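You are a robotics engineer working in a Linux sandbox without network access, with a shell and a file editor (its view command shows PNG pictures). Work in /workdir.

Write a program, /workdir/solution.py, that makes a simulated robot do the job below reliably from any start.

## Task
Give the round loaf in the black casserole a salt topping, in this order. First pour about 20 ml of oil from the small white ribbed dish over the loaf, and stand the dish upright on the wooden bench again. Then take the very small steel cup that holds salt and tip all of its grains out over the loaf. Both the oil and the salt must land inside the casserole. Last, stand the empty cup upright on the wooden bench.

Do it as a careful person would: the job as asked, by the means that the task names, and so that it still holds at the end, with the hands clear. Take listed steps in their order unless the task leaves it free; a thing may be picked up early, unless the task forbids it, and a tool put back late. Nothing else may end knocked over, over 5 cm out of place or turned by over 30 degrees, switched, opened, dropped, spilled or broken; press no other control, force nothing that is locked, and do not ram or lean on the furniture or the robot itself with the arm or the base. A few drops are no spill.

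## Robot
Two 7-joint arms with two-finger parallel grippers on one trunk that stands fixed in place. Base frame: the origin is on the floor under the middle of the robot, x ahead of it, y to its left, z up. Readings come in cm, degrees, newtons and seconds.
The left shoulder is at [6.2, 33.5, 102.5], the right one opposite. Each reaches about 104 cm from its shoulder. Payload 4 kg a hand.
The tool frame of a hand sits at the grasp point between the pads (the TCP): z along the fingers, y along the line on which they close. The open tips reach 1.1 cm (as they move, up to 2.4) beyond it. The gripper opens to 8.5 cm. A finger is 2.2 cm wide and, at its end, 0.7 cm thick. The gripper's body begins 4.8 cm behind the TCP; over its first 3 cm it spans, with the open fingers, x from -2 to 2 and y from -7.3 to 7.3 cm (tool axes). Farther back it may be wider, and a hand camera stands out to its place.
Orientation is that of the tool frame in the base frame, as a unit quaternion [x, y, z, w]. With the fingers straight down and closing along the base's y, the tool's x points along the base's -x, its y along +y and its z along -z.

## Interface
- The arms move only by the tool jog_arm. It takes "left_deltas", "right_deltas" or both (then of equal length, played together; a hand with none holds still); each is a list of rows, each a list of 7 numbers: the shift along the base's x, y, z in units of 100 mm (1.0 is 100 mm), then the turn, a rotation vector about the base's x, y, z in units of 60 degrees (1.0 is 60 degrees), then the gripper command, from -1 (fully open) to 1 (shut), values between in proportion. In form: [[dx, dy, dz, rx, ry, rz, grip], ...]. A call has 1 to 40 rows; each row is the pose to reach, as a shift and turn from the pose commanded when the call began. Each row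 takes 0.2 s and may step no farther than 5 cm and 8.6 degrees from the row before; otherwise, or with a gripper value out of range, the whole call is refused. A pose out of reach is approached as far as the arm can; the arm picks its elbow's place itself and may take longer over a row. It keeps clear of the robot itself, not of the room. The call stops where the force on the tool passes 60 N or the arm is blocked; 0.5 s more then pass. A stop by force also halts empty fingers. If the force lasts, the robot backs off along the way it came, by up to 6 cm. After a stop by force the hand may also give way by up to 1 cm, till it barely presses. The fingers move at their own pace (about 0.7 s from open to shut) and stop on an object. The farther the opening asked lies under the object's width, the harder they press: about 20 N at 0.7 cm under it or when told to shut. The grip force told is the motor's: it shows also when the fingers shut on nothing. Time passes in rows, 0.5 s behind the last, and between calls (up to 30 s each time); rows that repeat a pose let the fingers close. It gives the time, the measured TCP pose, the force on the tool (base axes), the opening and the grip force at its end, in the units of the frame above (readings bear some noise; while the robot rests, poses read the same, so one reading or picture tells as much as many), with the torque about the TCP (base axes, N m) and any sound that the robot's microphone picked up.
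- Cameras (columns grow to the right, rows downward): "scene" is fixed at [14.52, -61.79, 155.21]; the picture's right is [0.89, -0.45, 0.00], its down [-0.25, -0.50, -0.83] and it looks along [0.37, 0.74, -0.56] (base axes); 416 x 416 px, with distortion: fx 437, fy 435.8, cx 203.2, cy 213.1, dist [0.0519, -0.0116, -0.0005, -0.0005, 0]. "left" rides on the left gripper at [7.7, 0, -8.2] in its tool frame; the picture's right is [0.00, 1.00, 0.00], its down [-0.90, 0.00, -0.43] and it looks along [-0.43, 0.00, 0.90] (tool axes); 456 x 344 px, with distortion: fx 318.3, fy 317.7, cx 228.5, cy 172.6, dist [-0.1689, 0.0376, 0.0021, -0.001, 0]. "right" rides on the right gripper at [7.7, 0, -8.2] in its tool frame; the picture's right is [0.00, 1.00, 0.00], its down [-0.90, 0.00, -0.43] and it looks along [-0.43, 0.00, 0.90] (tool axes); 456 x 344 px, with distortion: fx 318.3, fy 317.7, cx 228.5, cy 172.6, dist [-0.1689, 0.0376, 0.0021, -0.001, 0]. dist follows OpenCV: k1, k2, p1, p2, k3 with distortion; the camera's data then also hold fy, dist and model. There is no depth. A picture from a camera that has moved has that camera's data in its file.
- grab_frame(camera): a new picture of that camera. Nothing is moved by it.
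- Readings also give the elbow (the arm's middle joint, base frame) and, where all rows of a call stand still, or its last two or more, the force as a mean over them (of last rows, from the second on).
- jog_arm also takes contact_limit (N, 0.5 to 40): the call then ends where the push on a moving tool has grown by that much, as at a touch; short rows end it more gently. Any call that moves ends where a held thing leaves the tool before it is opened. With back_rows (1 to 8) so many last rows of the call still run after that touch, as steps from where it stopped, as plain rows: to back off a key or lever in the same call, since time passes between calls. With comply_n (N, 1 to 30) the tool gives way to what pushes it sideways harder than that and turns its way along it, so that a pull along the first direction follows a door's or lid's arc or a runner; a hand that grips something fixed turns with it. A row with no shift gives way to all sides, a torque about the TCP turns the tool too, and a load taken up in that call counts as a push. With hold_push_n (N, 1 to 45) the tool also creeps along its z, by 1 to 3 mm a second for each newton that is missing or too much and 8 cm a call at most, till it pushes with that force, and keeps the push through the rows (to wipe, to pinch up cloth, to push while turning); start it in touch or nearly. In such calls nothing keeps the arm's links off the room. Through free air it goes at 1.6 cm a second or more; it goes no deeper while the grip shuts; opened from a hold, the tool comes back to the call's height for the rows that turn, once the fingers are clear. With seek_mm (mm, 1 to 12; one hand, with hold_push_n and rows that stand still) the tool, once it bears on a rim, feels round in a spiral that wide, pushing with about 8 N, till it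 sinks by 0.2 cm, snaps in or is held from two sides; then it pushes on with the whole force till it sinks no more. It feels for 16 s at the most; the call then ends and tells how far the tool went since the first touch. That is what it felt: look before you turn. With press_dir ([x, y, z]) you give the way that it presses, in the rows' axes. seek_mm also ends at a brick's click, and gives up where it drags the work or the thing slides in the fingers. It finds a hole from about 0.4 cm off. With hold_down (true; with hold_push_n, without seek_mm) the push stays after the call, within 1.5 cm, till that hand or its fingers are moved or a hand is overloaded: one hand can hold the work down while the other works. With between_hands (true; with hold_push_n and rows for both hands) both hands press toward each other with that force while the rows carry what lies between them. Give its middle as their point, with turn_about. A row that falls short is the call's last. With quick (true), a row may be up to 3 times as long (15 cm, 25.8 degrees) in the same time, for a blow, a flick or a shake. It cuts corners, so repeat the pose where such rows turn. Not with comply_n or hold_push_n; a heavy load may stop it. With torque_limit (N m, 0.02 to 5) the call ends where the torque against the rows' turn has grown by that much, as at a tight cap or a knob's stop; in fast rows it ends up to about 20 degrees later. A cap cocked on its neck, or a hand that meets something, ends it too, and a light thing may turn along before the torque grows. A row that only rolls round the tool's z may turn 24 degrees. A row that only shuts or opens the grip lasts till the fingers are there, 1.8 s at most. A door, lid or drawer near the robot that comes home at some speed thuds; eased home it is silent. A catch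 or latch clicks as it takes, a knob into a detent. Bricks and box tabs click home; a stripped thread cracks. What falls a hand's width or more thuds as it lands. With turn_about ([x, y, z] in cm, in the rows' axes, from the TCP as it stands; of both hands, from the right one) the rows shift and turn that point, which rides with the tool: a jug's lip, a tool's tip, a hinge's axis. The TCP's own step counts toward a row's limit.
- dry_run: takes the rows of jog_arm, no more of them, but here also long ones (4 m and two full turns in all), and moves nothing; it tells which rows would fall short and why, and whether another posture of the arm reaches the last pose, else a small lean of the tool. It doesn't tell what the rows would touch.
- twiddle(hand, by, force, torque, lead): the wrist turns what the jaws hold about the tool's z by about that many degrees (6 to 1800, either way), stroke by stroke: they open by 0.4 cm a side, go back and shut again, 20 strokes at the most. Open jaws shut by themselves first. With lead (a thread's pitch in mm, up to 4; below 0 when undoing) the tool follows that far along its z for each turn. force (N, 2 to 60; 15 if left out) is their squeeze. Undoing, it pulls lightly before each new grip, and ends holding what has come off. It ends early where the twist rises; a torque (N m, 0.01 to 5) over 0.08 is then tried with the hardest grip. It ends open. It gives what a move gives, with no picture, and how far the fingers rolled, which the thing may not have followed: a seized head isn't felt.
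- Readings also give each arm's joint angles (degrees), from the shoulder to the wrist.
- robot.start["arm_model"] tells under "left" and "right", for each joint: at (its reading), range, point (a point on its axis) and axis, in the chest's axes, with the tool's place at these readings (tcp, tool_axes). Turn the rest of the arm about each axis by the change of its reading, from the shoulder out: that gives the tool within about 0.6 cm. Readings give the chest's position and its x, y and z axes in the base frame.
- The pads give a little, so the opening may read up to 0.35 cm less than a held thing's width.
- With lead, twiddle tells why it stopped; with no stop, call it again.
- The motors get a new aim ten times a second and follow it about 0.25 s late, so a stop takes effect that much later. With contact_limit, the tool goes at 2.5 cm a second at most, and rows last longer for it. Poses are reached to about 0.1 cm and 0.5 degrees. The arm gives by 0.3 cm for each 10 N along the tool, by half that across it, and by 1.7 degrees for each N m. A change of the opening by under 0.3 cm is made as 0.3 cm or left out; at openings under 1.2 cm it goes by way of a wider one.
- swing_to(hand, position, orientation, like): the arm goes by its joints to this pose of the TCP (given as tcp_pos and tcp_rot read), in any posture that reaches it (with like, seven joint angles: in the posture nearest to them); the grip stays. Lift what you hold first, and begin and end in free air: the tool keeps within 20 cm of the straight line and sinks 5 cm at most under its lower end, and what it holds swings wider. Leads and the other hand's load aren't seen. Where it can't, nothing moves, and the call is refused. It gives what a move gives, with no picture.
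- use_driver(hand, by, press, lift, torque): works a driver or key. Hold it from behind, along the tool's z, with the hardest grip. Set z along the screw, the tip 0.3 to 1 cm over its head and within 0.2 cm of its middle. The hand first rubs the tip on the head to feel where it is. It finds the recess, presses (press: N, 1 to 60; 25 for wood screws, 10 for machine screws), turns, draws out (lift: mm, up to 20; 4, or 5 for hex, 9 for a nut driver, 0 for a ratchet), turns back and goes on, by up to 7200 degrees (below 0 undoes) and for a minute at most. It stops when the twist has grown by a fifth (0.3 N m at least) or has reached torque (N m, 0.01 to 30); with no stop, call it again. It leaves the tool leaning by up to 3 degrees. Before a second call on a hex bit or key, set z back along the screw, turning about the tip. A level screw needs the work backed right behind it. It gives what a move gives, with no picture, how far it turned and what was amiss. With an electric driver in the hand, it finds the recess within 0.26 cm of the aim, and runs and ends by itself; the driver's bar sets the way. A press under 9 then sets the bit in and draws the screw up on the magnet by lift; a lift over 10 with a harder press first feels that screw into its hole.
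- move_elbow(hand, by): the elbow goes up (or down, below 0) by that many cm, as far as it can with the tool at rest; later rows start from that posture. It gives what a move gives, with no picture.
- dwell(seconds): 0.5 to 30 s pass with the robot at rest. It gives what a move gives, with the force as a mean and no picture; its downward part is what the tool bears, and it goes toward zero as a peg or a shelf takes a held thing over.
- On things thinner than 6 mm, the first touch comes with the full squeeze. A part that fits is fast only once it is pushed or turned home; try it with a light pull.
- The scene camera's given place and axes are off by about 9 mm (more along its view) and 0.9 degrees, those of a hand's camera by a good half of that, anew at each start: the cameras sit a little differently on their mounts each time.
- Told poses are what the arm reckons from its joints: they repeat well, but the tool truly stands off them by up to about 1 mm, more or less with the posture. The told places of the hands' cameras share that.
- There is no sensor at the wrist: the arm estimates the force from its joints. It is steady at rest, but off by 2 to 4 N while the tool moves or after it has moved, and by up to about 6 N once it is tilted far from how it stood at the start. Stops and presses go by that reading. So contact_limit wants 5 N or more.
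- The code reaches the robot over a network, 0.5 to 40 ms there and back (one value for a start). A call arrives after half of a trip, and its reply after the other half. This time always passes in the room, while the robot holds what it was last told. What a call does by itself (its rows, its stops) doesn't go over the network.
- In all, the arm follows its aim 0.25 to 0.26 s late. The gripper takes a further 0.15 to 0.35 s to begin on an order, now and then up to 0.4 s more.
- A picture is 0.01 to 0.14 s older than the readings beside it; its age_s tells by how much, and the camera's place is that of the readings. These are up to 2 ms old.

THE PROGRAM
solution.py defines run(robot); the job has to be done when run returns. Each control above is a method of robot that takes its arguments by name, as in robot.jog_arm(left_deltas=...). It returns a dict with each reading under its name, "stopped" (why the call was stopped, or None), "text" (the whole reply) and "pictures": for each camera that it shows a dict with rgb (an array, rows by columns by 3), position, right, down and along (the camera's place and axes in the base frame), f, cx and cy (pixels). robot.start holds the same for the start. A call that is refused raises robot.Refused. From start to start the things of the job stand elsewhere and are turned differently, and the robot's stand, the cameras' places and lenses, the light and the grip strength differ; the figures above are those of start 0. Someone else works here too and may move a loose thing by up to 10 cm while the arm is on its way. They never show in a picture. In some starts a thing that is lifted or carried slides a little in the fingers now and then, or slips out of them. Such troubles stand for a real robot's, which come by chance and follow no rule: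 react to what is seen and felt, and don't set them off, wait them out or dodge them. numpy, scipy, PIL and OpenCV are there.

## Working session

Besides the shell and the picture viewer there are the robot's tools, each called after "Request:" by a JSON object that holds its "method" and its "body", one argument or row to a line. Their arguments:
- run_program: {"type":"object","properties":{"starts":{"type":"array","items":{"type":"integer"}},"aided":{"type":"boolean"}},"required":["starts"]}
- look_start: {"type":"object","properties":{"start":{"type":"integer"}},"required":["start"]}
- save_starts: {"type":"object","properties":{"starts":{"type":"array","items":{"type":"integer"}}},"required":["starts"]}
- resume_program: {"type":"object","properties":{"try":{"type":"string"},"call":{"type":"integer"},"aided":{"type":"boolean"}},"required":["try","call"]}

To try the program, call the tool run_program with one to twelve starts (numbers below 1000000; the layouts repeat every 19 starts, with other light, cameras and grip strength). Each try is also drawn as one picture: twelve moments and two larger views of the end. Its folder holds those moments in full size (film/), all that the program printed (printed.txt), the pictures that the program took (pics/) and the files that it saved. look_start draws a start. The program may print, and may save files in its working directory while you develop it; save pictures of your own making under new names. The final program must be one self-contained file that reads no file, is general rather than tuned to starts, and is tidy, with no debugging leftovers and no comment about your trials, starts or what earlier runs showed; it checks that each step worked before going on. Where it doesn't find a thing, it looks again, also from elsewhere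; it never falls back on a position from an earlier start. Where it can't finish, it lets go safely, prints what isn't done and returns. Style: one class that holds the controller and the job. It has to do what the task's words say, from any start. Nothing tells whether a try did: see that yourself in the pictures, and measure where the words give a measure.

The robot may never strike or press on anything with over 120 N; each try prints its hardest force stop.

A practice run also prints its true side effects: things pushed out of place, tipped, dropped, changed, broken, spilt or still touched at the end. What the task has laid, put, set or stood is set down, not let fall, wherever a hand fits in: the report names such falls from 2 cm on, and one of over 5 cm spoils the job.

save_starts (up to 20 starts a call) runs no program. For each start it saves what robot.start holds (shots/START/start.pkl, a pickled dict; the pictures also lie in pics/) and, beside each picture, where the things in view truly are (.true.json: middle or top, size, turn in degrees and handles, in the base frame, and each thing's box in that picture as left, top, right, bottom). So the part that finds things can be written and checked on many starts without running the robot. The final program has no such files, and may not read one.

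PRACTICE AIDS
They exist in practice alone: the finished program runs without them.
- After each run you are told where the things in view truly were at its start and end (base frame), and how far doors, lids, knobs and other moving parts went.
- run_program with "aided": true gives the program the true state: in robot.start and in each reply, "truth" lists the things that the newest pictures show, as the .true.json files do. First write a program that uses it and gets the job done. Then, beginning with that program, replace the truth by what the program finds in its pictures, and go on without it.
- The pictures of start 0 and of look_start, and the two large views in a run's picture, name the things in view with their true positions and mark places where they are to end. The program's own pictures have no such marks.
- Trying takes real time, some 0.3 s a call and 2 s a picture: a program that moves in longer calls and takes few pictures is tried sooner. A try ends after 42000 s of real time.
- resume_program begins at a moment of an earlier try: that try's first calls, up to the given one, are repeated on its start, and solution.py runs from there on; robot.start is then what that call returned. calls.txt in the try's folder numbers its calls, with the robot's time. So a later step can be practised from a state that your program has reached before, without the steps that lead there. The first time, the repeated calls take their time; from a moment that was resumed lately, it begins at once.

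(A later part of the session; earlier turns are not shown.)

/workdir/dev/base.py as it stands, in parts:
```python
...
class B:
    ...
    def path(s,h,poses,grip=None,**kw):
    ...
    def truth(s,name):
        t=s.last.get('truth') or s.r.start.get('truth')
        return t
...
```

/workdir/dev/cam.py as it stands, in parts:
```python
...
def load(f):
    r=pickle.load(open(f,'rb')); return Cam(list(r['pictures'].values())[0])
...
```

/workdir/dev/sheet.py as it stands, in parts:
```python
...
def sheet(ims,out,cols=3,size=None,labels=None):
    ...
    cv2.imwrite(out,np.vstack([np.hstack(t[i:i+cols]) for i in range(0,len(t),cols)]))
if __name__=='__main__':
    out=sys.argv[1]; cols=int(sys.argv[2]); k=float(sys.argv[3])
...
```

View /workdir/dev/v.png

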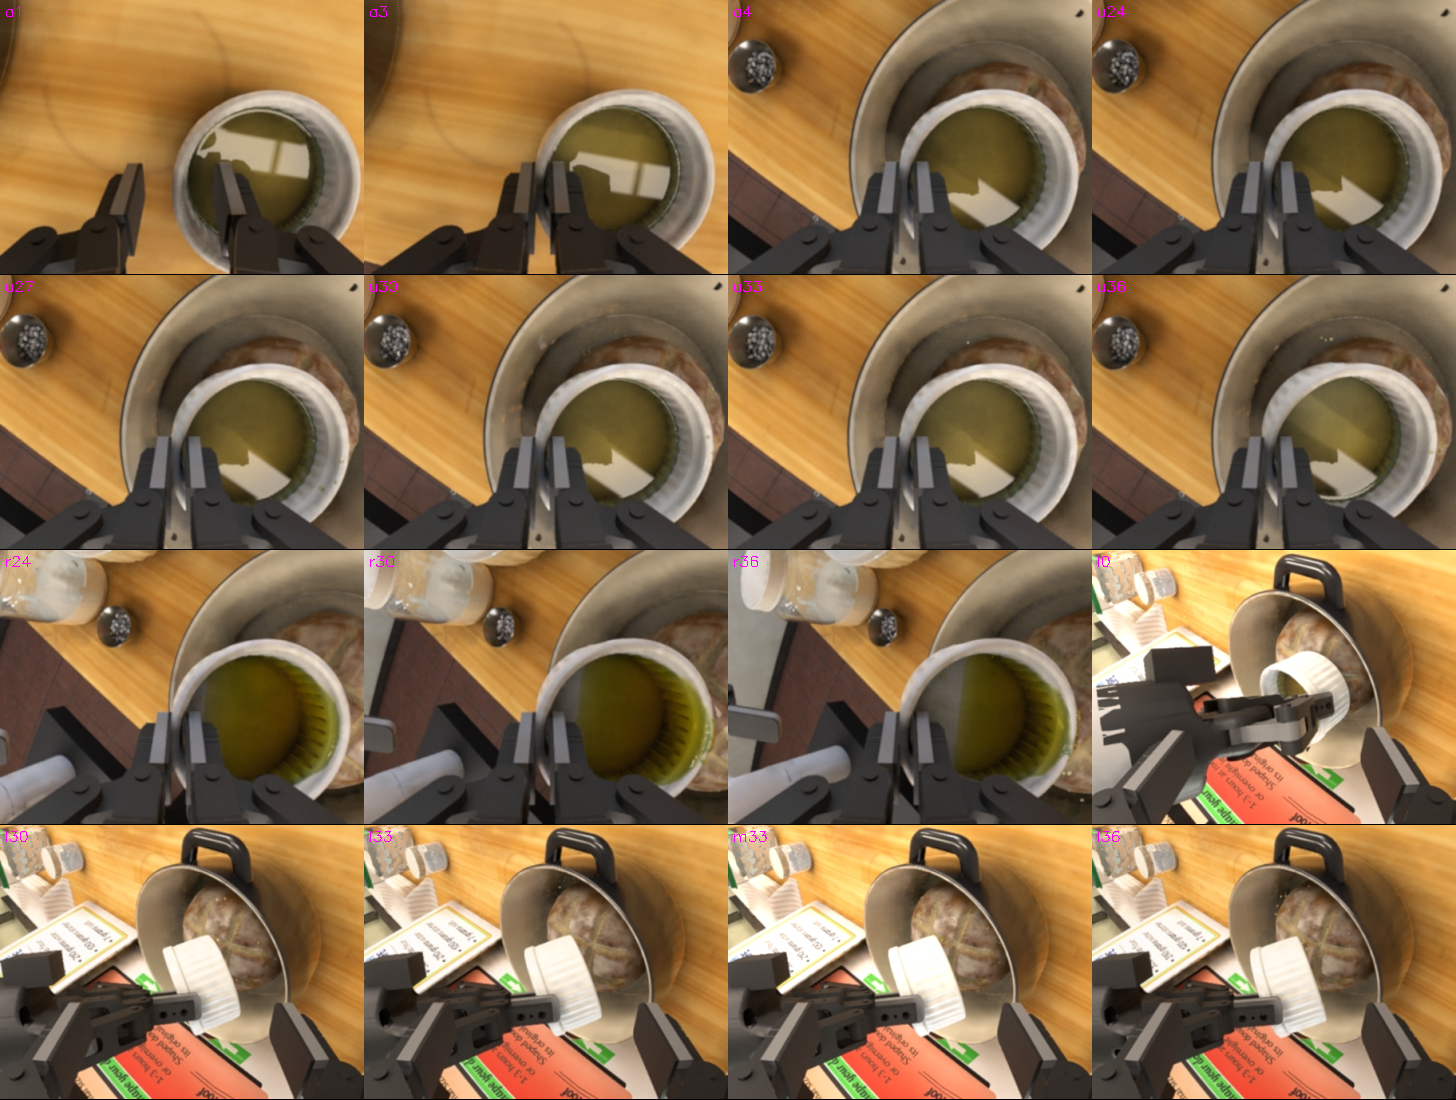

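```bash
cd /workdir; cat > dev/t4.py <<'E'
import sys; sys.path.insert(0,'dev')
from cam import *; from sheet import sheet
D='runs/004_start0/'
N=['a4','u27','u33','u36','r27','r33']
ims=[load(D+n+'.pkl').rgb[90:344,200:456,::-1] for n in N]
N2=['l0','l33','n36']
ims+=[load(D+n+'.pkl').rgb[20:274,140:396,::-1] for n in N2]
sheet(ims,'dev/v.png',3,(480,476),N+N2)
E
python3 dev/t4.py
```

```text
(no output)
```

View /workdir/dev/v.png

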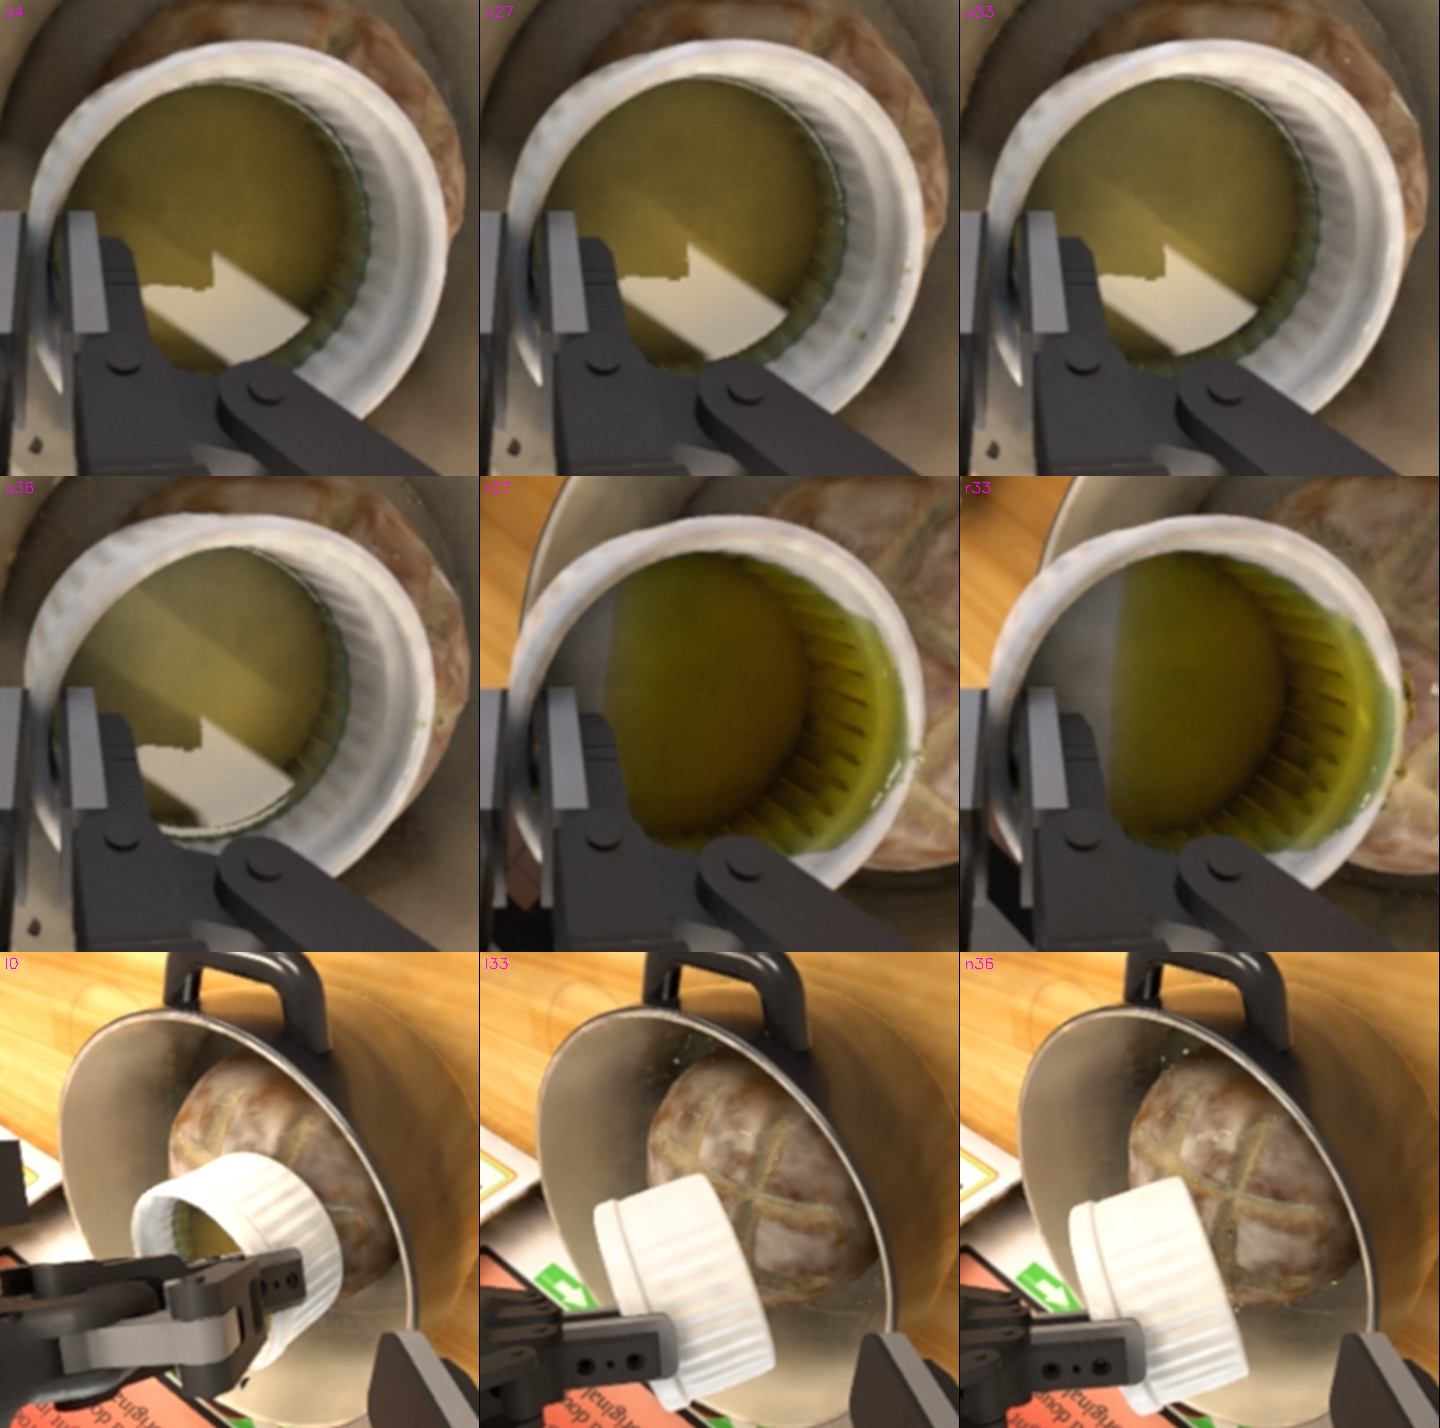

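```bash
cd /workdir; cat > dev/geo.py <<'E'
from types import SimpleNamespace

import cv2
import numpy as np
from scipy import ndimage
from scipy.optimize import brentq, least_squares
from scipy.spatial.transform import Rotation

UP = np.array([0.0, 0.0, 1.0])


# ---------------------------------------------------------------- geometry

def unit(v):
    v = np.asarray(v, float)
    return v / np.linalg.norm(v, axis=-1, keepdims=True)


def turn(axis, degrees):
    """Rotation matrix for a turn about an axis."""
    return Rotation.from_rotvec(unit(axis) * np.radians(degrees)).as_matrix()


def small_turn(vector):
    """Rotation matrix for a rotation vector in degrees."""
    return Rotation.from_rotvec(vector, degrees=True).as_matrix()


def heading(azimuth):
    """Level unit vector(s) for an azimuth in degrees."""
    a = np.radians(azimuth)
    return np.stack([np.cos(a), np.sin(a), np.zeros_like(a)], -1)


def azimuth_of(v):
    return np.degrees(np.arctan2(v[1], v[0]))


def angle_between(a, b):
    return np.degrees(np.arccos(np.clip(unit(a) @ unit(b), -1, 1)))


def tool_axes(azimuth, lean=0.0, roll=0.0):
    """Fingers lean from straight down toward the azimuth; unrolled, the camera is on that side."""
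    ahead, c, s = heading(azimuth), np.cos(np.radians(lean)), np.sin(np.radians(lean))
    x, z = ahead * c + UP * s, ahead * s - UP * c
    return np.c_[x, np.cross(z, x), z] @ turn(UP, roll)


def tip_reach(opening):
    """How far the finger tips stand beyond the TCP; they swing on 5.7 cm links."""
    return np.sqrt(5.7 ** 2 - (opening / 2 - 0.6) ** 2) - 3.3


# ---------------------------------------------------------------- pictures

def make_view(picture, mount=np.zeros(6)):
    """A picture with its camera; mount corrects the camera's place and turn, in its own axes."""
    axes = np.array([picture["right"], picture["down"], picture["along"]], float)
    lens = np.array([[picture["f"], 0, picture["cx"]],
                     [0, picture.get("fy", picture["f"]), picture["cy"]], [0, 0, 1]])
    return SimpleNamespace(
        rgb=np.asarray(picture["rgb"]), lens=lens, dist=np.array(picture.get("dist", [0.0] * 5), float),
        eye=np.array(picture["position"], float) + mount[:3] @ axes, axes=small_turn(mount[3:]) @ axes)


def project(view, points):
    """Pixels of base-frame points; points well outside the field of view get far-off pixels."""
    c = (np.asarray(points, float) - view.eye) @ view.axes.T
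    depth = np.maximum(c[..., 2], 1e-3)
    x, y = c[..., 0] / depth, c[..., 1] / depth
    r = np.minimum(x * x + y * y, 2.0)
    k1, k2, p1, p2, k3 = view.dist
    gain = 1 + r * (k1 + r * (k2 + r * k3))
    u = x * gain + 2 * p1 * np.clip(x * y, -1, 1) + p2 * (r + 2 * np.minimum(x * x, 2))
    v = y * gain + 2 * p2 * np.clip(x * y, -1, 1) + p1 * (r + 2 * np.minimum(y * y, 2))
    return np.stack([u * view.lens[0, 0] + view.lens[0, 2], v * view.lens[1, 1] + view.lens[1, 2]], -1)


def rays(view, pixels):
    stop = (cv2.TERM_CRITERIA_COUNT, 15, 0)
    flat = cv2.undistortPointsIter(np.asarray(pixels, float).reshape(-1, 1, 2), view.lens, view.dist,
                                   None, None, stop).reshape(-1, 2)
    return unit(np.c_[flat, np.ones(len(flat))] @ view.axes)


def on_level(view, pixels, z):
    """Where the pixels' rays meet the level plane at height z."""
    d = rays(view, pixels)
    return view.eye + d * ((z - view.eye[2]) / d[:, 2])[:, None]


def in_picture(view, pixels, border=2):
    h, w = view.rgb.shape[:2]
    u, v = pixels[..., 0], pixels[..., 1]
    return (u >= border) & (u <= w - 1 - border) & (v >= border) & (v <= h - 1 - border)


def sample(image, pixels):
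    return ndimage.map_coordinates(image, [pixels[..., 1], pixels[..., 0]], order=1, mode="nearest",
                                   output=float)


def snap(image, pixels, normals, reach):
    """Move each pixel along its normal to the steepest rise of the image; also give that slope."""
    steps = np.arange(-reach - 2, reach + 2.01, 0.5)
    slope = ndimage.gaussian_filter1d(
        sample(image, pixels[:, None] + steps[None, :, None] * normals[:, None]), 1.6, axis=1, order=1) * 2
    rows, best = np.arange(len(pixels)), 4 + slope[:, 4:-4].argmax(1)
    a, b, c = slope[rows, best - 1], slope[rows, best], slope[rows, best + 1]
    peak = (b >= a) & (b >= c)
    shift = steps[best] + np.where(peak, 0.25 * (a - c) / np.minimum(a - 2 * b + c, -1e-6), 0)
    return pixels + shift[:, None] * normals, np.where(peak, b, 0)


def outline_normals(view, points, tangents, outward):
    """Pixels of points on an outline, and the outline's unit normals there, on the outward side."""
    pixels = project(view, points)
    along = unit(project(view, points + 0.01 * tangents) - pixels + 1e-12)
    normals = along[:, ::-1] * [1, -1]
    side = np.sign(((project(view, points + 0.01 * outward) - pixels) * normals).sum(1) + 1e-12)
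    return pixels, normals * side[:, None]
E
cat > dev/t5.py <<'E'
import sys,pickle; sys.path.insert(0,'dev')
from geo import *
np.set_printoptions(suppress=True,linewidth=170,precision=2)
ims=[]
for s in range(19):
    d=pickle.load(open(f'shots/{s}/start.pkl','rb')); o=[]
    for h in('left','right'):
        v=make_view(d['pictures'][h]); R=Rotation.from_quat(d[h+'_tcp_rot']).as_matrix(); p=np.array(d[h+'_tcp_pos'])
        o+=[(v.eye-p)@R, (v.axes@R)[2], v.lens[0,0],d[h+'_grip_width']]
    if s<4: print(s,*o,v.dist)
r=pickle.load(open('runs/003_start0/k0.pkl','rb')); x=np.load('dev/cal0.npy')
v0=make_view(r['pictures']['right']); v=make_view(r['pictures']['right'],x[:6])
A=np.array([[0,1,0],[-.9027,0,-.4303],[-.4303,0,.9027]]); R=v0.axes.T@A; p=v0.eye-R@[7.7,0,-8.2]
k=4; im=cv2.resize((255*(v.rgb/255.)**.6).astype(np.uint8),None,fx=k,fy=k,interpolation=cv2.INTER_CUBIC)
for s in(-1,1):
    for a,b in(([1.1,4.25,1.1],[1.1,4.95,1.1]),([1.1,4.25,1.1],[-1.1,4.25,1.1]),([-1.1,4.25,1.1],[-1.1,4.25,-2]),([1.1,4.25,1.1],[1.1,4.25,-2.6]),([1.1,4.95,1.1],[1.1,4.95,-2.6])):
        for q in project(v,p+(np.linspace(a,b,12)*[1,s,1])@R.T): cv2.circle(im,tuple(np.round((q+.5)*k-.5).astype(int).tolist()),2,(255,0,0),-1)
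cv2.imwrite('dev/v.png',np.hstack([im[200*k:,:150*k],im[200*k:,320*k:]])[:,:,::-1])
E
python3 dev/t5.py
```

```text
0 [ 7.61 -0.01 -7.96] [-0.43  0.    0.9 ] 318.3 8.51 [ 7.72 -0.11 -8.19] [-0.43  0.    0.9 ] 318.3 8.51 [-0.17  0.04  0.   -0.    0.  ]
1 [ 7.63 -0.03 -7.99] [-0.43  0.    0.9 ] 318.3 8.53 [ 7.76 -0.13 -8.17] [-0.43  0.    0.9 ] 318.3 8.53 [-0.17  0.04  0.   -0.    0.  ]
2 [ 7.62 -0.   -7.95] [-0.43  0.    0.9 ] 318.3 8.53 [ 7.75 -0.11 -8.17] [-0.43 -0.    0.9 ] 318.3 8.53 [-0.17  0.04  0.   -0.    0.  ]
3 [ 7.61 -0.02 -7.99] [-0.43 -0.    0.9 ] 318.3 8.52 [ 7.76 -0.11 -8.19] [-0.43 -0.    0.9 ] 318.3 8.52 [-0.17  0.04  0.   -0.    0.  ]
```

View /workdir/dev/v.png

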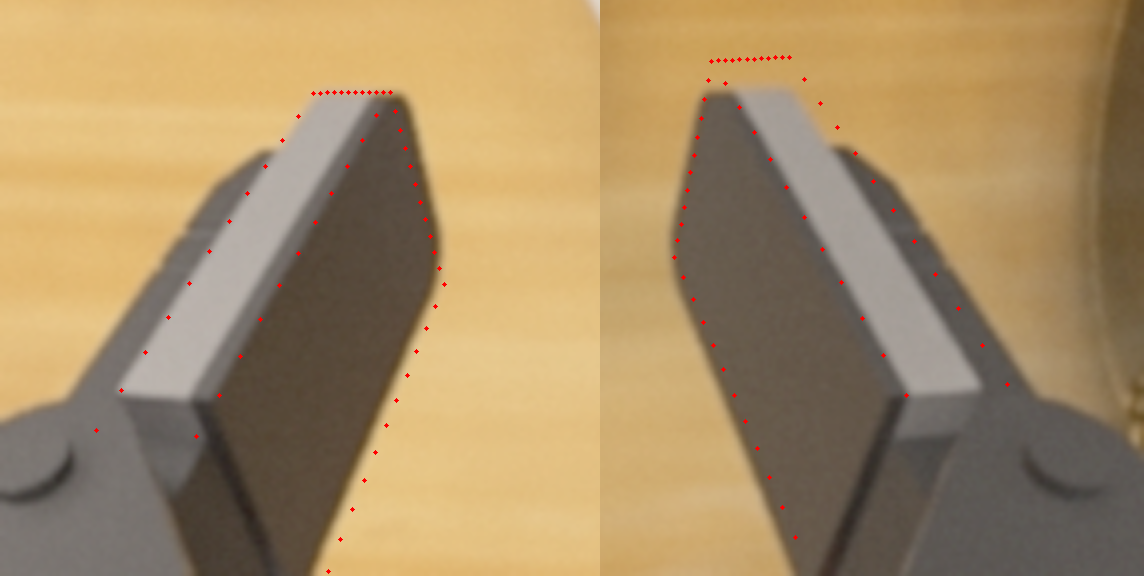

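```bash
cd /workdir; cat > dev/t6.py <<'E'
import sys,pickle; sys.path.insert(0,'dev')
from geo import *
np.set_printoptions(suppress=True,linewidth=170,precision=2)
def finger_edges(opening,m):
    h=opening/2; zt=tip_reach(opening)+m[0]
    segs=[([1.1,h+.15,zt],[1.1,h+.6,zt],[0,0,1],5),
          ([.9,h+m[1],zt],[-.6,h+m[1],zt],[0,-1,1],10),
          ([-1.1+m[2],h+m[1],zt-.6],[-1.1+m[2],h+m[1],zt-2.6],[-1,-1,0],12),
          ([1.1,h+.13+m[3],zt-.3],[1.1,h+.13+m[3],zt-3.1],[0,1,0],12),
          ([1.1,h+.25,zt-3.5+m[4]],[1.1,h+.6,zt-3.5+m[4]],[0,0,1],4)]
    P,T,O,I=[],[],[],[]
    for s in(-1,1):
        for i,(a,b,o,n) in enumerate(segs):
            f=np.array([1,s,1]); P.append(np.linspace(a,b,n)*f); T.append(np.tile(unit(np.subtract(b,a))*f,(n,1))); O.append(np.tile(o*f,(n,1))); I+=[i+5*(s>0)]*n
    return np.vstack(P),np.vstack(T),np.vstack(O),np.array(I)
def toolpic(pic,p,R):
    q=dict(pic); q['position']=(np.array(pic['position'])-p)@R
    for k in('right','down','along'): q[k]=np.array(pic[k])@R
    return q
def calib(q,opening,m):
    P,T,O,I=finger_edges(opening,m); red=q['rgb'][...,0].astype(np.float32)
    gx=ndimage.gaussian_filter(red,1.6,order=(0,1)); gy=ndimage.gaussian_filter(red,1.6,order=(1,0))
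    v=make_view(q); px,n=outline_normals(v,P,T,O)
    g=np.arange(-1.2,1.21,.06); best=(-1e9,)
    XY=np.stack(np.meshgrid(g,g),-1).reshape(-1,2)
    for dz in np.arange(-1.2,1.21,.15):
        sh=np.c_[XY,np.full(len(XY),dz)]@v.axes
        u=project(v,P[None]-sh[:,None])
        sc=np.tanh((sample(gx,u)*n[:,0]+sample(gy,u)*n[:,1])/5).sum(1)
        if sc.max()>best[0]: best=(sc.max(),np.r_[XY[sc.argmax()],dz,0,0,0])
    x=best[1]
    for reach in(4,2.5,2):
        px,n=outline_normals(make_view(q,x),P,T,O); e,st=snap(red,px,n,reach); ok=st>2.5
        f=lambda x:((project(make_view(q,x),P)-e)*n).sum(1)
        x=least_squares(lambda x:np.r_[f(x)[ok],x[:3]/.35*.6,x[3:]/.35*.6],x,loss='soft_l1',f_scale=.6).x
    r=f(x); return x,np.array([np.median(r[(I==i)&ok]) if ((I==i)&ok).any() else np.nan for i in range(10)]),ok.mean(),(P,e,n,ok)
if __name__=='__main__':
    Q=[]
    for s in range(19):
        d=pickle.load(open(f'shots/{s}/start.pkl','rb'))
        for h in('left','right'):
            Q.append((toolpic(d['pictures'][h],np.array(d[h+'_tcp_pos']),Rotation.from_quat(d[h+'_tcp_rot']).as_matrix()),d[h+'_grip_width']))
    m=np.zeros(5)
    for it in range(3):
        out=[calib(q,w,m) for q,w in Q]; X=np.array([o[0] for o in out])
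        print('mean L',X[::2].mean(0),'R',X[1::2].mean(0),'std',X.std(0)); print('res',np.nanmedian([o[1] for o in out],0),np.nanstd([o[1] for o in out],0),min(o[2] for o in out))
        def res(z):
            r=[]
            for i,((q,w),o) in enumerate(zip(Q,out)):
                x=z[5+6*i:11+6*i]; _,e,n,ok=o[3]
                r+=[((project(make_view(q,x),finger_edges(w,z[:5])[0])-e)*n).sum(1)[ok],x[:3]/.35*.6,x[3:]/.35*.6]
            return np.concatenate(r+[[z[0]*300]])
        m=least_squares(res,np.r_[m,X.ravel()],loss='soft_l1',f_scale=.6,max_nfev=8).x[:5]; print('m',m)
    print(X[:12])
E
time python3 dev/t6.py
```

```text
mean L [-0.07 -0.18  0.18  0.8  -0.06  0.22] R [ 0.08 -0.03  0.19 -0.1  -0.06 -0.01] std [0.29 0.35 0.58 1.28 0.27 0.47]
res [ 0.36 -1.16 -0.01 -0.22 -0.09  0.3  -1.36 -0.02 -0.17  0.05] [0.66 1.02 0.12 0.21 1.   0.88 0.86 0.14 0.2  1.06] 0.6976744186046512
m [ 0.02 -0.06  0.15  0.03  0.  ]
mean L [-0.1  -0.15  0.16  0.4  -0.27  0.1 ] R [ 0.08 -0.09  0.18  0.06 -0.01  0.06] std [0.33 0.32 0.59 0.46 0.29 0.4 ]
res [ 1.13 -0.86  0.14 -0.19  0.29  1.12 -0.93  0.15 -0.22  0.22] [0.99 0.34 0.13 0.12 0.31 0.67 0.29 0.14 0.12 0.22] 0.8023255813953488
m [ 0.03 -0.1   0.28  0.06  0.04]
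mean L [-0.07 -0.12  0.15 -0.11 -0.17 -0.01] R [ 0.06 -0.14  0.19  0.03 -0.1   0.09] std [0.33 0.33 0.59 0.26 0.27 0.36]
res [ 0.21 -0.09  0.09  0.02  0.01  0.05 -0.19  0.05 -0.03  0.08] [0.57 0.15 0.17 0.18 0.11 0.31 0.27 0.14 0.15 0.25] 0.7906976744186046
m [ 0.   -0.11  0.3   0.06  0.05]
[[ 0.01  0.29  0.08 -0.41 -0.25  0.03]
 [ 0.28  0.25  0.69  0.16 -0.08 -0.22]
 [ 0.17 -0.15  0.56 -0.32 -0.28  0.25]
 [ 0.18  0.05  0.09 -0.68  0.19  0.38]
 [-0.72 -0.61 -0.13  0.25 -0.23  0.19]
 [-0.25 -0.24  0.46  0.18 -0.12  0.37]
 [ 0.33  0.1   1.25  0.19 -0.03  0.32]
 [ 0.19 -0.07 -0.22 -0.27 -0.07  0.93]
 [-0.31  0.38  0.01 -0.29 -0.25  0.4 ]
 [ 0.09 -0.25  0.94  0.25 -0.01  0.06]
 [ 0.41 -0.45  1.    0.2   0.04 -0.09]
 [ 0.1  -0.35 -0.2   0.11  0.39  0.33]]
real	1m16.719s
user	1m18.442s
sys	0m0.889s
```

```bash
cd /workdir; cat > dev/vis1.py <<'E'


# ---------------------------------------------------------------- the hand in its own picture

def pad_edges(opening):
    """Points on the finger pads' edges (tool frame), their directions and their brighter sides."""
    face, tip = opening / 2 - 0.08, tip_reach(opening)
    lines = [([1.0, face + 0.26, tip], [1.0, face + 0.7, tip], [0, 0, 1], 5),
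             ([0.8, face, tip], [-0.55, face, tip], [0, -1, 1], 10),
             ([-0.9, face, tip - 0.6], [-0.9, face, tip - 2.6], [-1, -1, 0], 12),
             ([1.0, face + 0.3, tip - 0.3], [1.0, face + 0.3, tip - 3.1], [0, 1, 0], 12),
             ([1.0, face + 0.4, tip - 3.48], [1.0, face + 0.7, tip - 3.48], [0, 0, 1], 4)]
    rows = [np.r_[point, unit(np.subtract(b, a)), bright] * np.tile([1, side, 1], 3)
            for side in (-1, 1) for a, b, bright, count in lines for point in np.linspace(a, b, count)]
    return np.hsplit(np.array(rows), 3)


def fit_mount(picture, tcp, axes, opening):
    """How the hand's camera sits off its told place, from the open pads; None if they don't show."""
    points, tangents, bright = (part @ axes.T for part in pad_edges(opening))
    points = points + tcp
    view = make_view(picture)
    red = view.rgb[..., 0].astype(np.float32)
    normals = outline_normals(view, points, tangents, bright)[1]
    slopes = [ndimage.gaussian_filter(red, 1.6, order=order) for order in ((0, 1), (1, 0))]
    shifts = np.mgrid[-1.2:1.21:0.08, -1.2:1.21:0.08, -2:2.01:0.2].reshape(3, -1).T
    pixels = project(view, points - (shifts @ view.axes)[:, None])
    rise = sum(sample(slopes[k], pixels) * normals[:, k] for k in (0, 1))
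    mount = np.r_[shifts[np.tanh(rise / 5).sum(1).argmax()], 0, 0, 0]
    for reach in (4, 2.5, 2):
        pixels, normals = outline_normals(make_view(picture, mount), points, tangents, bright)
        edges, strength = snap(red, pixels, normals, reach)

        def misfit(m):
            return ((project(make_view(picture, m), points) - edges) * normals).sum(1)[strength > 2.5]

        mount = least_squares(lambda m: np.r_[misfit(m), m / [0.6, 0.6, 1.0, 0.6, 0.6, 0.6]], mount,
                              loss="soft_l1", f_scale=0.6).x
    return mount if (np.abs(misfit(mount)) < 1).sum() > 0.65 * len(points) else None


def finger_blocks(opening):
    """Corner points (tool frame) of convex blocks that cover the fingers and their links."""
    half, tip = opening / 2, tip_reach(opening)
    sections = [(1.1, [(half, tip), (half + 0.75, tip), (half + 1.45, tip - 1.3), (half + 1.45, tip - 4),
                       (half, tip - 4)]),
                (1.95, [(half + 0.3, tip - 3.3), (half + 1.6, tip - 3.3), (half + 1.6, tip - 4.5),
                        (2.2, -6.6), (0.4, -6.6)]),
                (1.5, [(half + 1.0, tip - 3.5), (half + 2.9, tip - 3.6), (half + 3.2, tip - 4.6),
                       (6.8, tip - 8.6), (6.8, tip - 10), (3, -8)])]
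    return [np.array([(x, side * y, z) for x in (-width, width) for y, z in outline])
            for side in (-1, 1) for width, outline in sections]


def finger_mask(view, tcp, axes, opening, margin=5):
    """Pixels that the hand's own fingers may hide."""
    mask = np.zeros(view.rgb.shape[:2], np.uint8)
    for block in finger_blocks(opening):
        share = np.linspace(0, 1, 5)[:, None, None, None]
        points = (share * block[:, None] + (1 - share) * block[None]).reshape(-1, 3)
        pixels = project(view, tcp + points @ axes.T)
        cv2.fillConvexPoly(mask, cv2.convexHull(np.clip(pixels, -2000, 2000).astype(np.int32)), 1)
    return cv2.dilate(mask, np.ones((2 * margin + 1,) * 2, np.uint8)) > 0
E
cat > dev/dv.py <<'E'
import sys,pickle,glob; sys.path.insert(0,'dev')
exec(open('dev/geo.py').read()+open('dev/vis1.py').read())
np.set_printoptions(suppress=True,linewidth=170,precision=2)
ST=pickle.load(open('shots/0/start.pkl','rb'))
def rig(d,h):
    v=make_view(d['pictures'][h]); R=Rotation.from_quat(d[h+'_tcp_rot']).as_matrix(); p=np.array(d[h+'_tcp_pos'])
    return (v.eye-p)@R, v.axes@R, fit_mount(d['pictures'][h],p,R,d[h+'_grip_width'])
def getv(f,rg,w):
    r=pickle.load(open(f,'rb')); pic=list(r['pictures'].values())[0]; v0=make_view(pic); R=v0.axes.T@rg[1]; p=v0.eye-R@rg[0]
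    v=make_view(pic,rg[2]); v.tcp=p; v.tool=R; v.hidden=finger_mask(v,p,R,w); v.truth={t['name']:t for t in r.get('truth',[])}
    return v
def dots(im,px,col,k):
    for q in px: cv2.circle(im,tuple(np.round((q+.5)*k-.5).astype(int).tolist()),1,col,-1)
E
cat > dev/t7.py <<'E'
exec(open('dev/dv.py').read())
M=[]
for s in range(19):
    d=pickle.load(open(f'shots/{s}/start.pkl','rb')); M+=[rig(d,h)[2] for h in('left','right')]
print([i for i,m in enumerate(M) if m is None]); M=np.array([m for m in M if m is not None]); print(M.mean(0),M.std(0),M[1])
rg=rig(ST,'right'); rg=(rg[0],rg[1],fit_mount(*(lambda v,f:(pickle.load(open(f,'rb'))['pictures']['right'],v.tcp,v.tool,8.51))(getv('runs/003_start0/k0.pkl',rg,8.51),'runs/003_start0/k0.pkl'))); print(rg[2])
ims=[]
for f,w in(('003_start0/k0',8.51),('004_start0/a1',3.39),('004_start0/a3',.64)):
    v=getv(f'runs/{f}.pkl',rg,w); im=v.rgb.copy(); im[v.hidden^ndimage.binary_erosion(v.hidden)]=(255,0,0)
    for z,r in((91.45,4.42),(89.4,3.75)): dots(im,project(v,[51.4,-25.1,z]+r*heading(np.arange(0,360,8.))),(0,0,255),1)
    ims.append(im)
cv2.imwrite('dev/v.png',np.hstack(ims)[:,:,::-1])
E
time python3 dev/t7.py
```

```text
[]
[-0.   -0.03  0.11 -0.11 -0.13  0.01] [0.33 0.33 0.61 0.28 0.28 0.36] [ 0.28  0.35  0.64  0.12 -0.1  -0.2 ]
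[ 0.27  0.35  0.64  0.1  -0.16 -0.19]
real	0m10.894s
user	0m9.638s
sys	0m1.286s
```

View /workdir/dev/v.png

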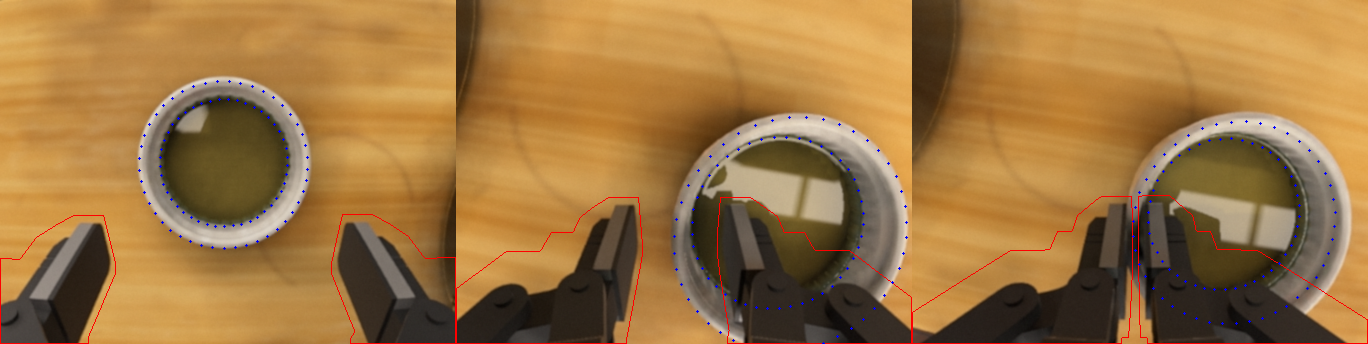

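```bash
cd /workdir; python3 - <<'E'
s=open('dev/vis1.py').read()
a=s.index("    sections = [(1.1"); b=s.index("    return [np.array([(x, side")
s=s[:a]+'''    sections = [(1.1, [(half, tip), (half + 0.75, tip), (half + 0.75, tip - 4), (half, tip - 4)]),
                (0.8, [(half + 0.5, tip - 0.8), (half + 1.35, tip - 1.3), (half + 1.35, tip - 4.2),
                       (half + 0.5, tip - 4.2)]),
                (1.9, [(half + 0.1, tip - 4.1), (half + 1.2, tip - 4.1), (half + 1.3, tip - 4.8),
                       (2.0, -6.6), (0.4, -6.6)]),
                (1.35, [(half + 1.0, tip - 4.0), (half + 2.5, tip - 4.1), (half + 3.0, tip - 4.5),
                        (6.8, tip - 9), (6.8, tip - 10), (3, -8)])]
'''+s[b:]
open('dev/vis1.py','w').write(s)
E
cat > dev/t8.py <<'E'
exec(open('dev/dv.py').read())
rg=rig(ST,'right')
F=[('002_start0/'+n,8.51) for n in('d0','d1','d2','d3')]+[(f'003_start0/k{i}',8.51) for i in range(6)]+[('003_start0/a0',3.39),('003_start0/a1',3.39),('004_start0/a0',3.39),('004_start0/a1',3.39)]
V=[getv(f'runs/{f}.pkl',rg,w) for f,w in F]; PICS=[list(pickle.load(open(f'runs/{f}.pkl','rb'))['pictures'].values())[0] for f,w in F]
AZ=np.arange(0,360,3.); U=heading(AZ); TA=heading(AZ+90)
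# x: mount6, centre3(top), Rm, a, oil z, oil r, ell2, padshift
x=np.r_[rg[2],51.4,-25.1,91.6,4.27,.17,89.4,3.75,0,0,0]
def ring(x): return x[6:9]+U*(x[9]+x[13]*np.cos(2*np.radians(AZ))+x[14]*np.sin(2*np.radians(AZ)))[:,None]-UP*x[10]
def pts(v,x):
    c=ring(x); d=unit(c-v.eye); du=(d*U).sum(1); n=unit(U*-d[:,2:]+UP*du[:,None]); sl=du/-d[:,2]
    o=np.r_[x[6:8],x[11]]+x[12]*U
    vis=np.ones(len(U),bool)
    for z,r in((91.45,4.1),(90.6,3.85)):
        q=v.eye+(o-v.eye)*((z-v.eye[2])/(x[11]-v.eye[2])); vis&=np.linalg.norm(q[:,:2]-x[6:8],axis=1)<r-.05
    return [(c+x[10]*n,sl>0.0,-1),(c-x[10]*n,sl<-.55,1),(o,vis,1)]
pad=pad_edges(8.51); v=V[4]; PP=[p@v.tool.T for p in pad]
for reach in(7,4,2.5,2.5):
    E=[]
    for v,pic in zip(V,PICS):
        vv=make_view(pic,x[:6]); b=v.rgb[...,2].astype(np.float32); e=[]
        for P,ok,sg in pts(vv,x):
            px,n=outline_normals(vv,P,TA,U); q,st=snap(b*sg,px,n,reach)
            e.append((q,n,ok&(st>4)&in_picture(vv,q)&(sample(v.hidden.astype(np.float32),q)<.5)))
        E.append(e)
    v=V[4]; px,pn=outline_normals(make_view(PICS[4],x[:6]),v.tcp+PP[0]+x[15]*v.tool[:,0],PP[1],PP[2]); pe,st=snap(v.rgb[...,0].astype(np.float32),px,pn,4)
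    def res(x,show=False):
        r=[x[:6]/[.6,.6,1,.6,.6,.6],[(x[8]-91.6)*60,(x[10]-.17)*100],((project(make_view(PICS[4],x[:6]),v.tcp+PP[0]+x[15]*v.tool[:,0])-pe)*pn).sum(1)[st>2.5]*2]
        for (f,w),pic,e in zip(F,PICS,E):
            vv=make_view(pic,x[:6]); rr=[((project(vv,P)-q)*n).sum(1)[ok] for (P,_,_),(q,n,ok) in zip(pts(vv,x),e)]; r+=rr
            if show: print(f,[(len(a),round(float(np.median(a)),2),round(float(np.std(a)),2)) for a in rr if len(a)])
        return np.concatenate(r)
    x=least_squares(res,x,loss='soft_l1',f_scale=.6).x; print(np.round(x,3).tolist())
res(x,True)
E
time python3 dev/t8.py
```

```text
[0.322, 0.306, 0.643, 0.562, 0.013, -0.413, 51.385, -25.082, 91.633, 4.254, 0.26, 89.315, 3.794, -0.009, 0.037, -0.026]
[0.335, 0.312, 0.639, 0.555, 0.049, -0.477, 51.385, -25.082, 91.639, 4.256, 0.257, 89.296, 3.811, -0.009, 0.037, -0.028]
[0.325, 0.317, 0.649, 0.541, 0.019, -0.423, 51.383, -25.08, 91.64, 4.252, 0.259, 89.296, 3.816, -0.009, 0.037, -0.035]
[0.325, 0.316, 0.649, 0.541, 0.02, -0.422, 51.383, -25.08, 91.639, 4.252, 0.259, 89.295, 3.817, -0.009, 0.037, -0.034]
002_start0/d0 [(89, 0.05, 0.22), (81, 0.27, 0.55)]
002_start0/d1 [(120, -0.65, 1.11), (120, -0.22, 1.06)]
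002_start0/d2 [(84, 0.98, 1.13), (77, 0.54, 0.94)]
002_start0/d3 [(69, -0.36, 0.95), (35, 0.16, 0.37), (56, -0.24, 0.56)]
003_start0/k0 [(120, -0.41, 0.54), (120, -0.28, 0.74)]
003_start0/k1 [(78, -0.26, 0.46), (72, -0.47, 0.55)]
003_start0/k2 [(120, 0.07, 0.26), (120, 0.08, 0.47)]
003_start0/k3 [(78, -0.03, 0.43), (71, -0.35, 0.79)]
003_start0/k4 [(120, 0.02, 0.38), (120, 0.28, 0.67)]
003_start0/k5 [(78, -0.04, 0.2), (71, 0.28, 0.91)]
003_start0/a0 [(63, 0.08, 0.39), (56, -0.11, 0.53)]
003_start0/a1 [(30, 0.11, 0.94), (41, 0.4, 0.82)]
004_start0/a0 [(72, -0.01, 0.16), (64, -0.43, 0.53)]
004_start0/a1 [(64, 0.53, 0.47), (54, 0.2, 0.58)]
real	0m2.258s
user	0m3.256s
sys	0m0.257s
```

```bash
cd /workdir; cat > dev/vis2.py <<'E'


# ---------------------------------------------------------------- the oil dish

DISH_RIM, DISH_BEAD, DISH_HEIGHT, DISH_FLOOR = 4.25, 0.25, 4.6, 4.1
DISH_WALL = ([-DISH_FLOOR, -1.1, -0.7, 0.0], [3.72, 3.88, 4.0, 4.05])


def wall_radius(z):
    """Inner radius of the dish at a height counted from its top."""
    return np.interp(z, *DISH_WALL)


def spokes(axis, count):
    """Radial and tangential unit vectors round an axis that is not far from upright."""
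    first = unit(np.cross([0, 1, 0], axis))
    radial = heading(np.arange(count) * 360 / count)[:, :2] @ [first, np.cross(axis, first)]
    return radial, np.cross(axis, radial)


def oil_volume(depth, tilt=0.0):
    """Millilitres under a surface that crosses the dish's axis `depth` below its top."""
    z = -DISH_FLOOR * (np.arange(200) + 0.5) / 200
    r = wall_radius(z)
    cut = np.clip((z + depth) / max(np.tan(np.radians(tilt)), 1e-3) / r, -1, 1)
    return float((r * r * (np.arccos(cut) - cut * np.sqrt(1 - cut * cut))).mean() * DISH_FLOOR)


def dish_outlines(view, top, axis, depth):
    """The rim's outer edge and the oil's edge: points, and which of them the camera can see."""
    radial, _ = spokes(axis, 120)
    bead = top - DISH_BEAD * axis + DISH_RIM * radial
    sight = unit(bead - view.eye)
    out, down = (sight * radial).sum(1), -sight @ axis
    rim = bead + DISH_BEAD * unit(radial * down[:, None] + axis * out[:, None])
    z = np.full(len(radial), -depth)
    for _ in range(3):
        z = -depth - wall_radius(z) * radial[:, 2] / axis[2]
    oil = top + z[:, None] * axis + wall_radius(z)[:, None] * radial
    shows = (z > 0.3 - DISH_FLOOR) & (z < -0.3)
    eye_height = (view.eye - top) @ axis
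    for height in (-0.2, -1.1):
        passes = oil + (view.eye - oil) * ((height - z) / (eye_height - z))[:, None]
        shows &= (z > height) | (np.linalg.norm(passes - top - height * axis, axis=1) < wall_radius(height))
    return (rim, out > -0.02), (oil, shows)


def fit_dish(view, top, axis, depth, play, reaches=(8, 5, 3, 2.5)):
    """Fit the dish's place, lean and oil level to its edges; play is its doubt in cm, cm, degrees, cm."""
    blue = view.rgb[..., 2].astype(np.float32)
    doubt = np.array([play[0], play[0], play[1], play[2], play[2], play[3]])

    def state(x):
        return top + x[:3], small_turn([x[3], x[4], 0]) @ axis, depth + x[5]

    x = np.zeros(6)
    for reach in reaches:
        radial, tangents = spokes(state(x)[1], 120)
        found = []
        for (points, shows), sign in zip(dish_outlines(view, *state(x)), (-1, 1)):
            pixels, normals = outline_normals(view, points, tangents, radial)
            edges, strength = snap(sign * blue, pixels, normals, reach)
            shows &= in_picture(view, pixels) & (sample(view.hidden, pixels) < 0.5)
            found.append((edges, normals, shows & (strength > 3), shows.sum()))

        def misfits(y):
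            return [((project(view, points) - edges) * normals).sum(1)[good]
                    for (points, _), (edges, normals, good, _) in zip(dish_outlines(view, *state(y)), found)]

        x = least_squares(lambda y: np.concatenate(misfits(y) + [2 * y / doubt]), x, x_scale=doubt,
                          loss="soft_l1", f_scale=0.7).x
    support = [(np.abs(m) < 1.5).sum() / max(f[3], 20) for m, f in zip(misfits(x), found)]
    top, axis, depth = state(x)
    return SimpleNamespace(top=top, axis=axis, depth=depth, rim_support=support[0], oil_support=support[1],
                           volume=oil_volume(depth, angle_between(axis, UP)))
E
sed -i "s#open('dev/vis1.py').read())#open('dev/vis1.py').read()+open('dev/vis2.py').read())#" dev/dv.py
cat >> dev/dv.py <<'E'
def showdish(v,f,k=2):
    im=cv2.resize(v.rgb,None,fx=k,fy=k,interpolation=cv2.INTER_CUBIC)
    for (P,ok),col in zip(dish_outlines(v,f.top,f.axis,f.depth),((255,0,0),(0,0,255))):
        px=project(v,P); dots(im,px[ok&(sample(v.hidden,px)<.5)],col,k)
    return im
E
cat > dev/t9.py <<'E'
exec(open('dev/dv.py').read())
rg=rig(ST,'right')
for f,w in [('002_start0/'+n,8.51) for n in('d0','d1','d2','d3')]+[(f'003_start0/k{i}',8.51) for i in range(6)]+[('003_start0/a0',3.39),('003_start0/a1',3.39),('004_start0/a0',3.39),('004_start0/a1',3.39)]:
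    v=getv(f'runs/{f}.pkl',rg,w); r=fit_dish(v,np.array([51.4,-25.1,91.6]),UP,2.3,(1,1,.3,1)); print(f,r.top,round(r.depth,3),round(r.volume,1),np.array([r.rim_support,r.oil_support]))
ims={}; prev=None
for n in 'a1 a2 a3 a4 r24 u24 r27 u27 r30 u30 r33 u33 r36 u36'.split():
    v=getv(f'runs/004_start0/{n}.pkl',rg,3.39 if n=='a1' else .64)
    if prev is None: top,ax,dep=np.array([51.4,-25.1,91.6]),UP,2.3
    else: top,ax,dep=v.tcp+v.tool@prev[0],v.tool@prev[1],prev[2]
    r=fit_dish(v,top,ax,dep,(.5,.5,5,1),(12,8,5,3,2.5)); prev=((r.top-v.tcp)@v.tool,r.axis@v.tool,r.depth)
    t=v.truth['oil dish']
    print(n,prev[0],np.degrees(prev[1][:2]),'tilt',round(angle_between(r.axis,UP),1),t['tilt'],r.top-r.axis*2.3-t['centre'],round(r.depth,3),round(r.volume,1),np.array([r.rim_support,r.oil_support]))
    ims[n]=showdish(v,r)[180:,400:]
cv2.imwrite('dev/v.png',np.vstack([np.hstack([ims[n] for n in row]) for row in(('a2','a4','r24'),('r30','u33','u36'))])[:,:,::-1])
E
time python3 dev/t9.py
```

```text
002_start0/d0 [ 51.23 -25.04  91.56] 2.501 71.1 [1. 1.]
002_start0/d1 [ 51.26 -25.02  91.82] 2.372 76.7 [0.99 0.94]
002_start0/d2 [ 51.23 -25.16  91.57] 2.329 78.9 [1.   0.99]
002_start0/d3 [ 51.24 -25.18  91.58] 2.34 78.6 [1.   0.98]
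003_start0/k0 [ 51.25 -25.06  91.78] 2.387 76.4 [1.   0.94]
003_start0/k1 [ 51.32 -25.11  91.61] 2.337 78.6 [1.   0.99]
003_start0/k2 [ 51.38 -24.98  91.67] 2.376 76.7 [1. 1.]
003_start0/k3 [ 51.37 -25.05  91.55] 2.356 77.7 [1.   0.87]
003_start0/k4 [ 51.5  -25.05  91.63] 2.395 75.8 [1.   0.96]
003_start0/k5 [ 51.55 -25.07  91.66] 2.404 75.6 [1.  0.9]
003_start0/a0 [ 51.34 -25.12  91.51] 2.389 76.2 [1.   0.77]
003_start0/a1 [ 51.39 -25.09  91.52] 2.331 78.9 [1.   0.76]
004_start0/a0 [ 51.49 -25.05  91.55] 2.981 49.5 [1.   0.66]
004_start0/a1 [ 51.45 -25.08  91.55] 2.311 79.5 [0.99 1.  ]
a1 [0.25 4.22 1.02] [20.19 -0.07] tilt 0.9 0 [ 0.04  0.01 -0.05] 2.312 79.8 [0.97 1.  ]
a2 [0.28 4.04 1.17] [20.06 -0.91] tilt 1.3 0 [ 0.09  0.03 -0.07] 2.286 80.9 [0.98 1.  ]
a3 [0.26 3.93 0.99] [17.55  5.21] tilt 5.8 4 [-0.01  0.29  0.38] 2.7 62.2 [0.96 0.75]
a4 [0.17 4.06 1.44] [18.95  1.85] tilt 2.0 4 [ 0.13  0.07 -0.07] 2.231 83.5 [1.   0.96]
r24 [0.18 4.12 1.33] [18.73  4.62] tilt 28.4 27 [ 0.07 -0.01  0.05] 2.543 71.2 [1.   0.78]
u24 [0.16 4.06 1.46] [18.92  1.79] tilt 2.6 5 [ 0.14  0.03 -0.15] 2.272 81.6 [1.   0.94]
r27 [0.16 4.13 1.47] [16.64  4.48] tilt 32.0 31 [0.02 0.09 0.  ] 2.564 71.9 [1.  0.9]
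u27 [0.14 4.05 1.58] [16.46  1.53] tilt 3.7 6 [ 0.1   0.01 -0.18] 2.309 79.9 [1.   0.92]
r30 [0.14 4.1  1.5 ] [16.21  3.4 ] tilt 33.6 34 [ 0.08  0.05 -0.04] 2.552 73.3 [1.   0.96]
u30 [0.14 4.05 1.59] [16.38  1.33] tilt 3.6 6 [ 0.1   0.02 -0.18] 2.43 74.4 [1.   0.96]
r33 [0.14 4.07 1.52] [16.21  2.73] tilt 36.0 37 [ 0.08  0.03 -0.04] 2.855 63.3 [1.   0.96]
u33 [0.14 4.03 1.59] [16.07  0.89] tilt 4.2 6 [ 0.07  0.03 -0.1 ] 2.612 66.1 [1.   0.94]
r36 [0.16 4.09 1.51] [16.24  3.32] tilt 39.4 40 [-0.    0.12 -0.03] 3.356 49.8 [1.  0.9]
u36 [0.07 4.02 1.87] [11.87  2.56] tilt 8.9 11 [ 0.12  0.02 -0.1 ] 2.757 59.6 [1.   0.91]
real	0m3.053s
user	0m2.919s
sys	0m0.280s
```

```bash
cd /workdir; cat >> dev/t9.py <<'E'
out=[]
for n in 'r24 r27 r30 r33 r36 u36'.split():
    v=getv(f'runs/004_start0/{n}.pkl',rg,.64)
    top=v.tcp+v.tool@[.15,4.08,1.5]; ax=v.tool@unit([.29,.035,-.957])
    r=fit_dish(v,top,ax,{'r24':2.3,'r27':2.45,'r30':2.6,'r33':2.85,'r36':3.2,'u36':2.75}[n],(.3,.3,2,1),(5,3,2.5))
    im=showdish(v,r); low=unit(-UP+r.axis*r.axis[2]); side=np.cross(r.axis,low)
    for x in(-3,-2,-1,0):
        dots(im,project(v,r.top-4.1*r.axis+x*low+np.linspace(-2,2,9)[:,None]*side),(255,255,255),2)
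    tl=angle_between(r.axis,UP); print(n,round(tl,1),round(r.depth,2),'trail x',round((r.depth-4.1)/np.tan(np.radians(tl)),2),'head',round(4.25*np.tan(np.radians(tl))-r.depth,2))
    out.append(im[190:620,420:900])
cv2.imwrite('dev/v.png',np.vstack([np.hstack(out[:3]),np.hstack(out[3:])])[:,:,::-1])
E
python3 dev/t9.py | tail -6
```

```text
r24 28.0 2.51 trail x -2.99 head -0.25
r27 31.4 2.52 trail x -2.59 head 0.08
r30 33.3 2.53 trail x -2.38 head 0.26
r33 35.9 2.85 trail x -1.73 head 0.23
r36 39.2 3.34 trail x -0.93 head 0.13
u36 7.2 2.8 trail x -10.2 head -2.26
```

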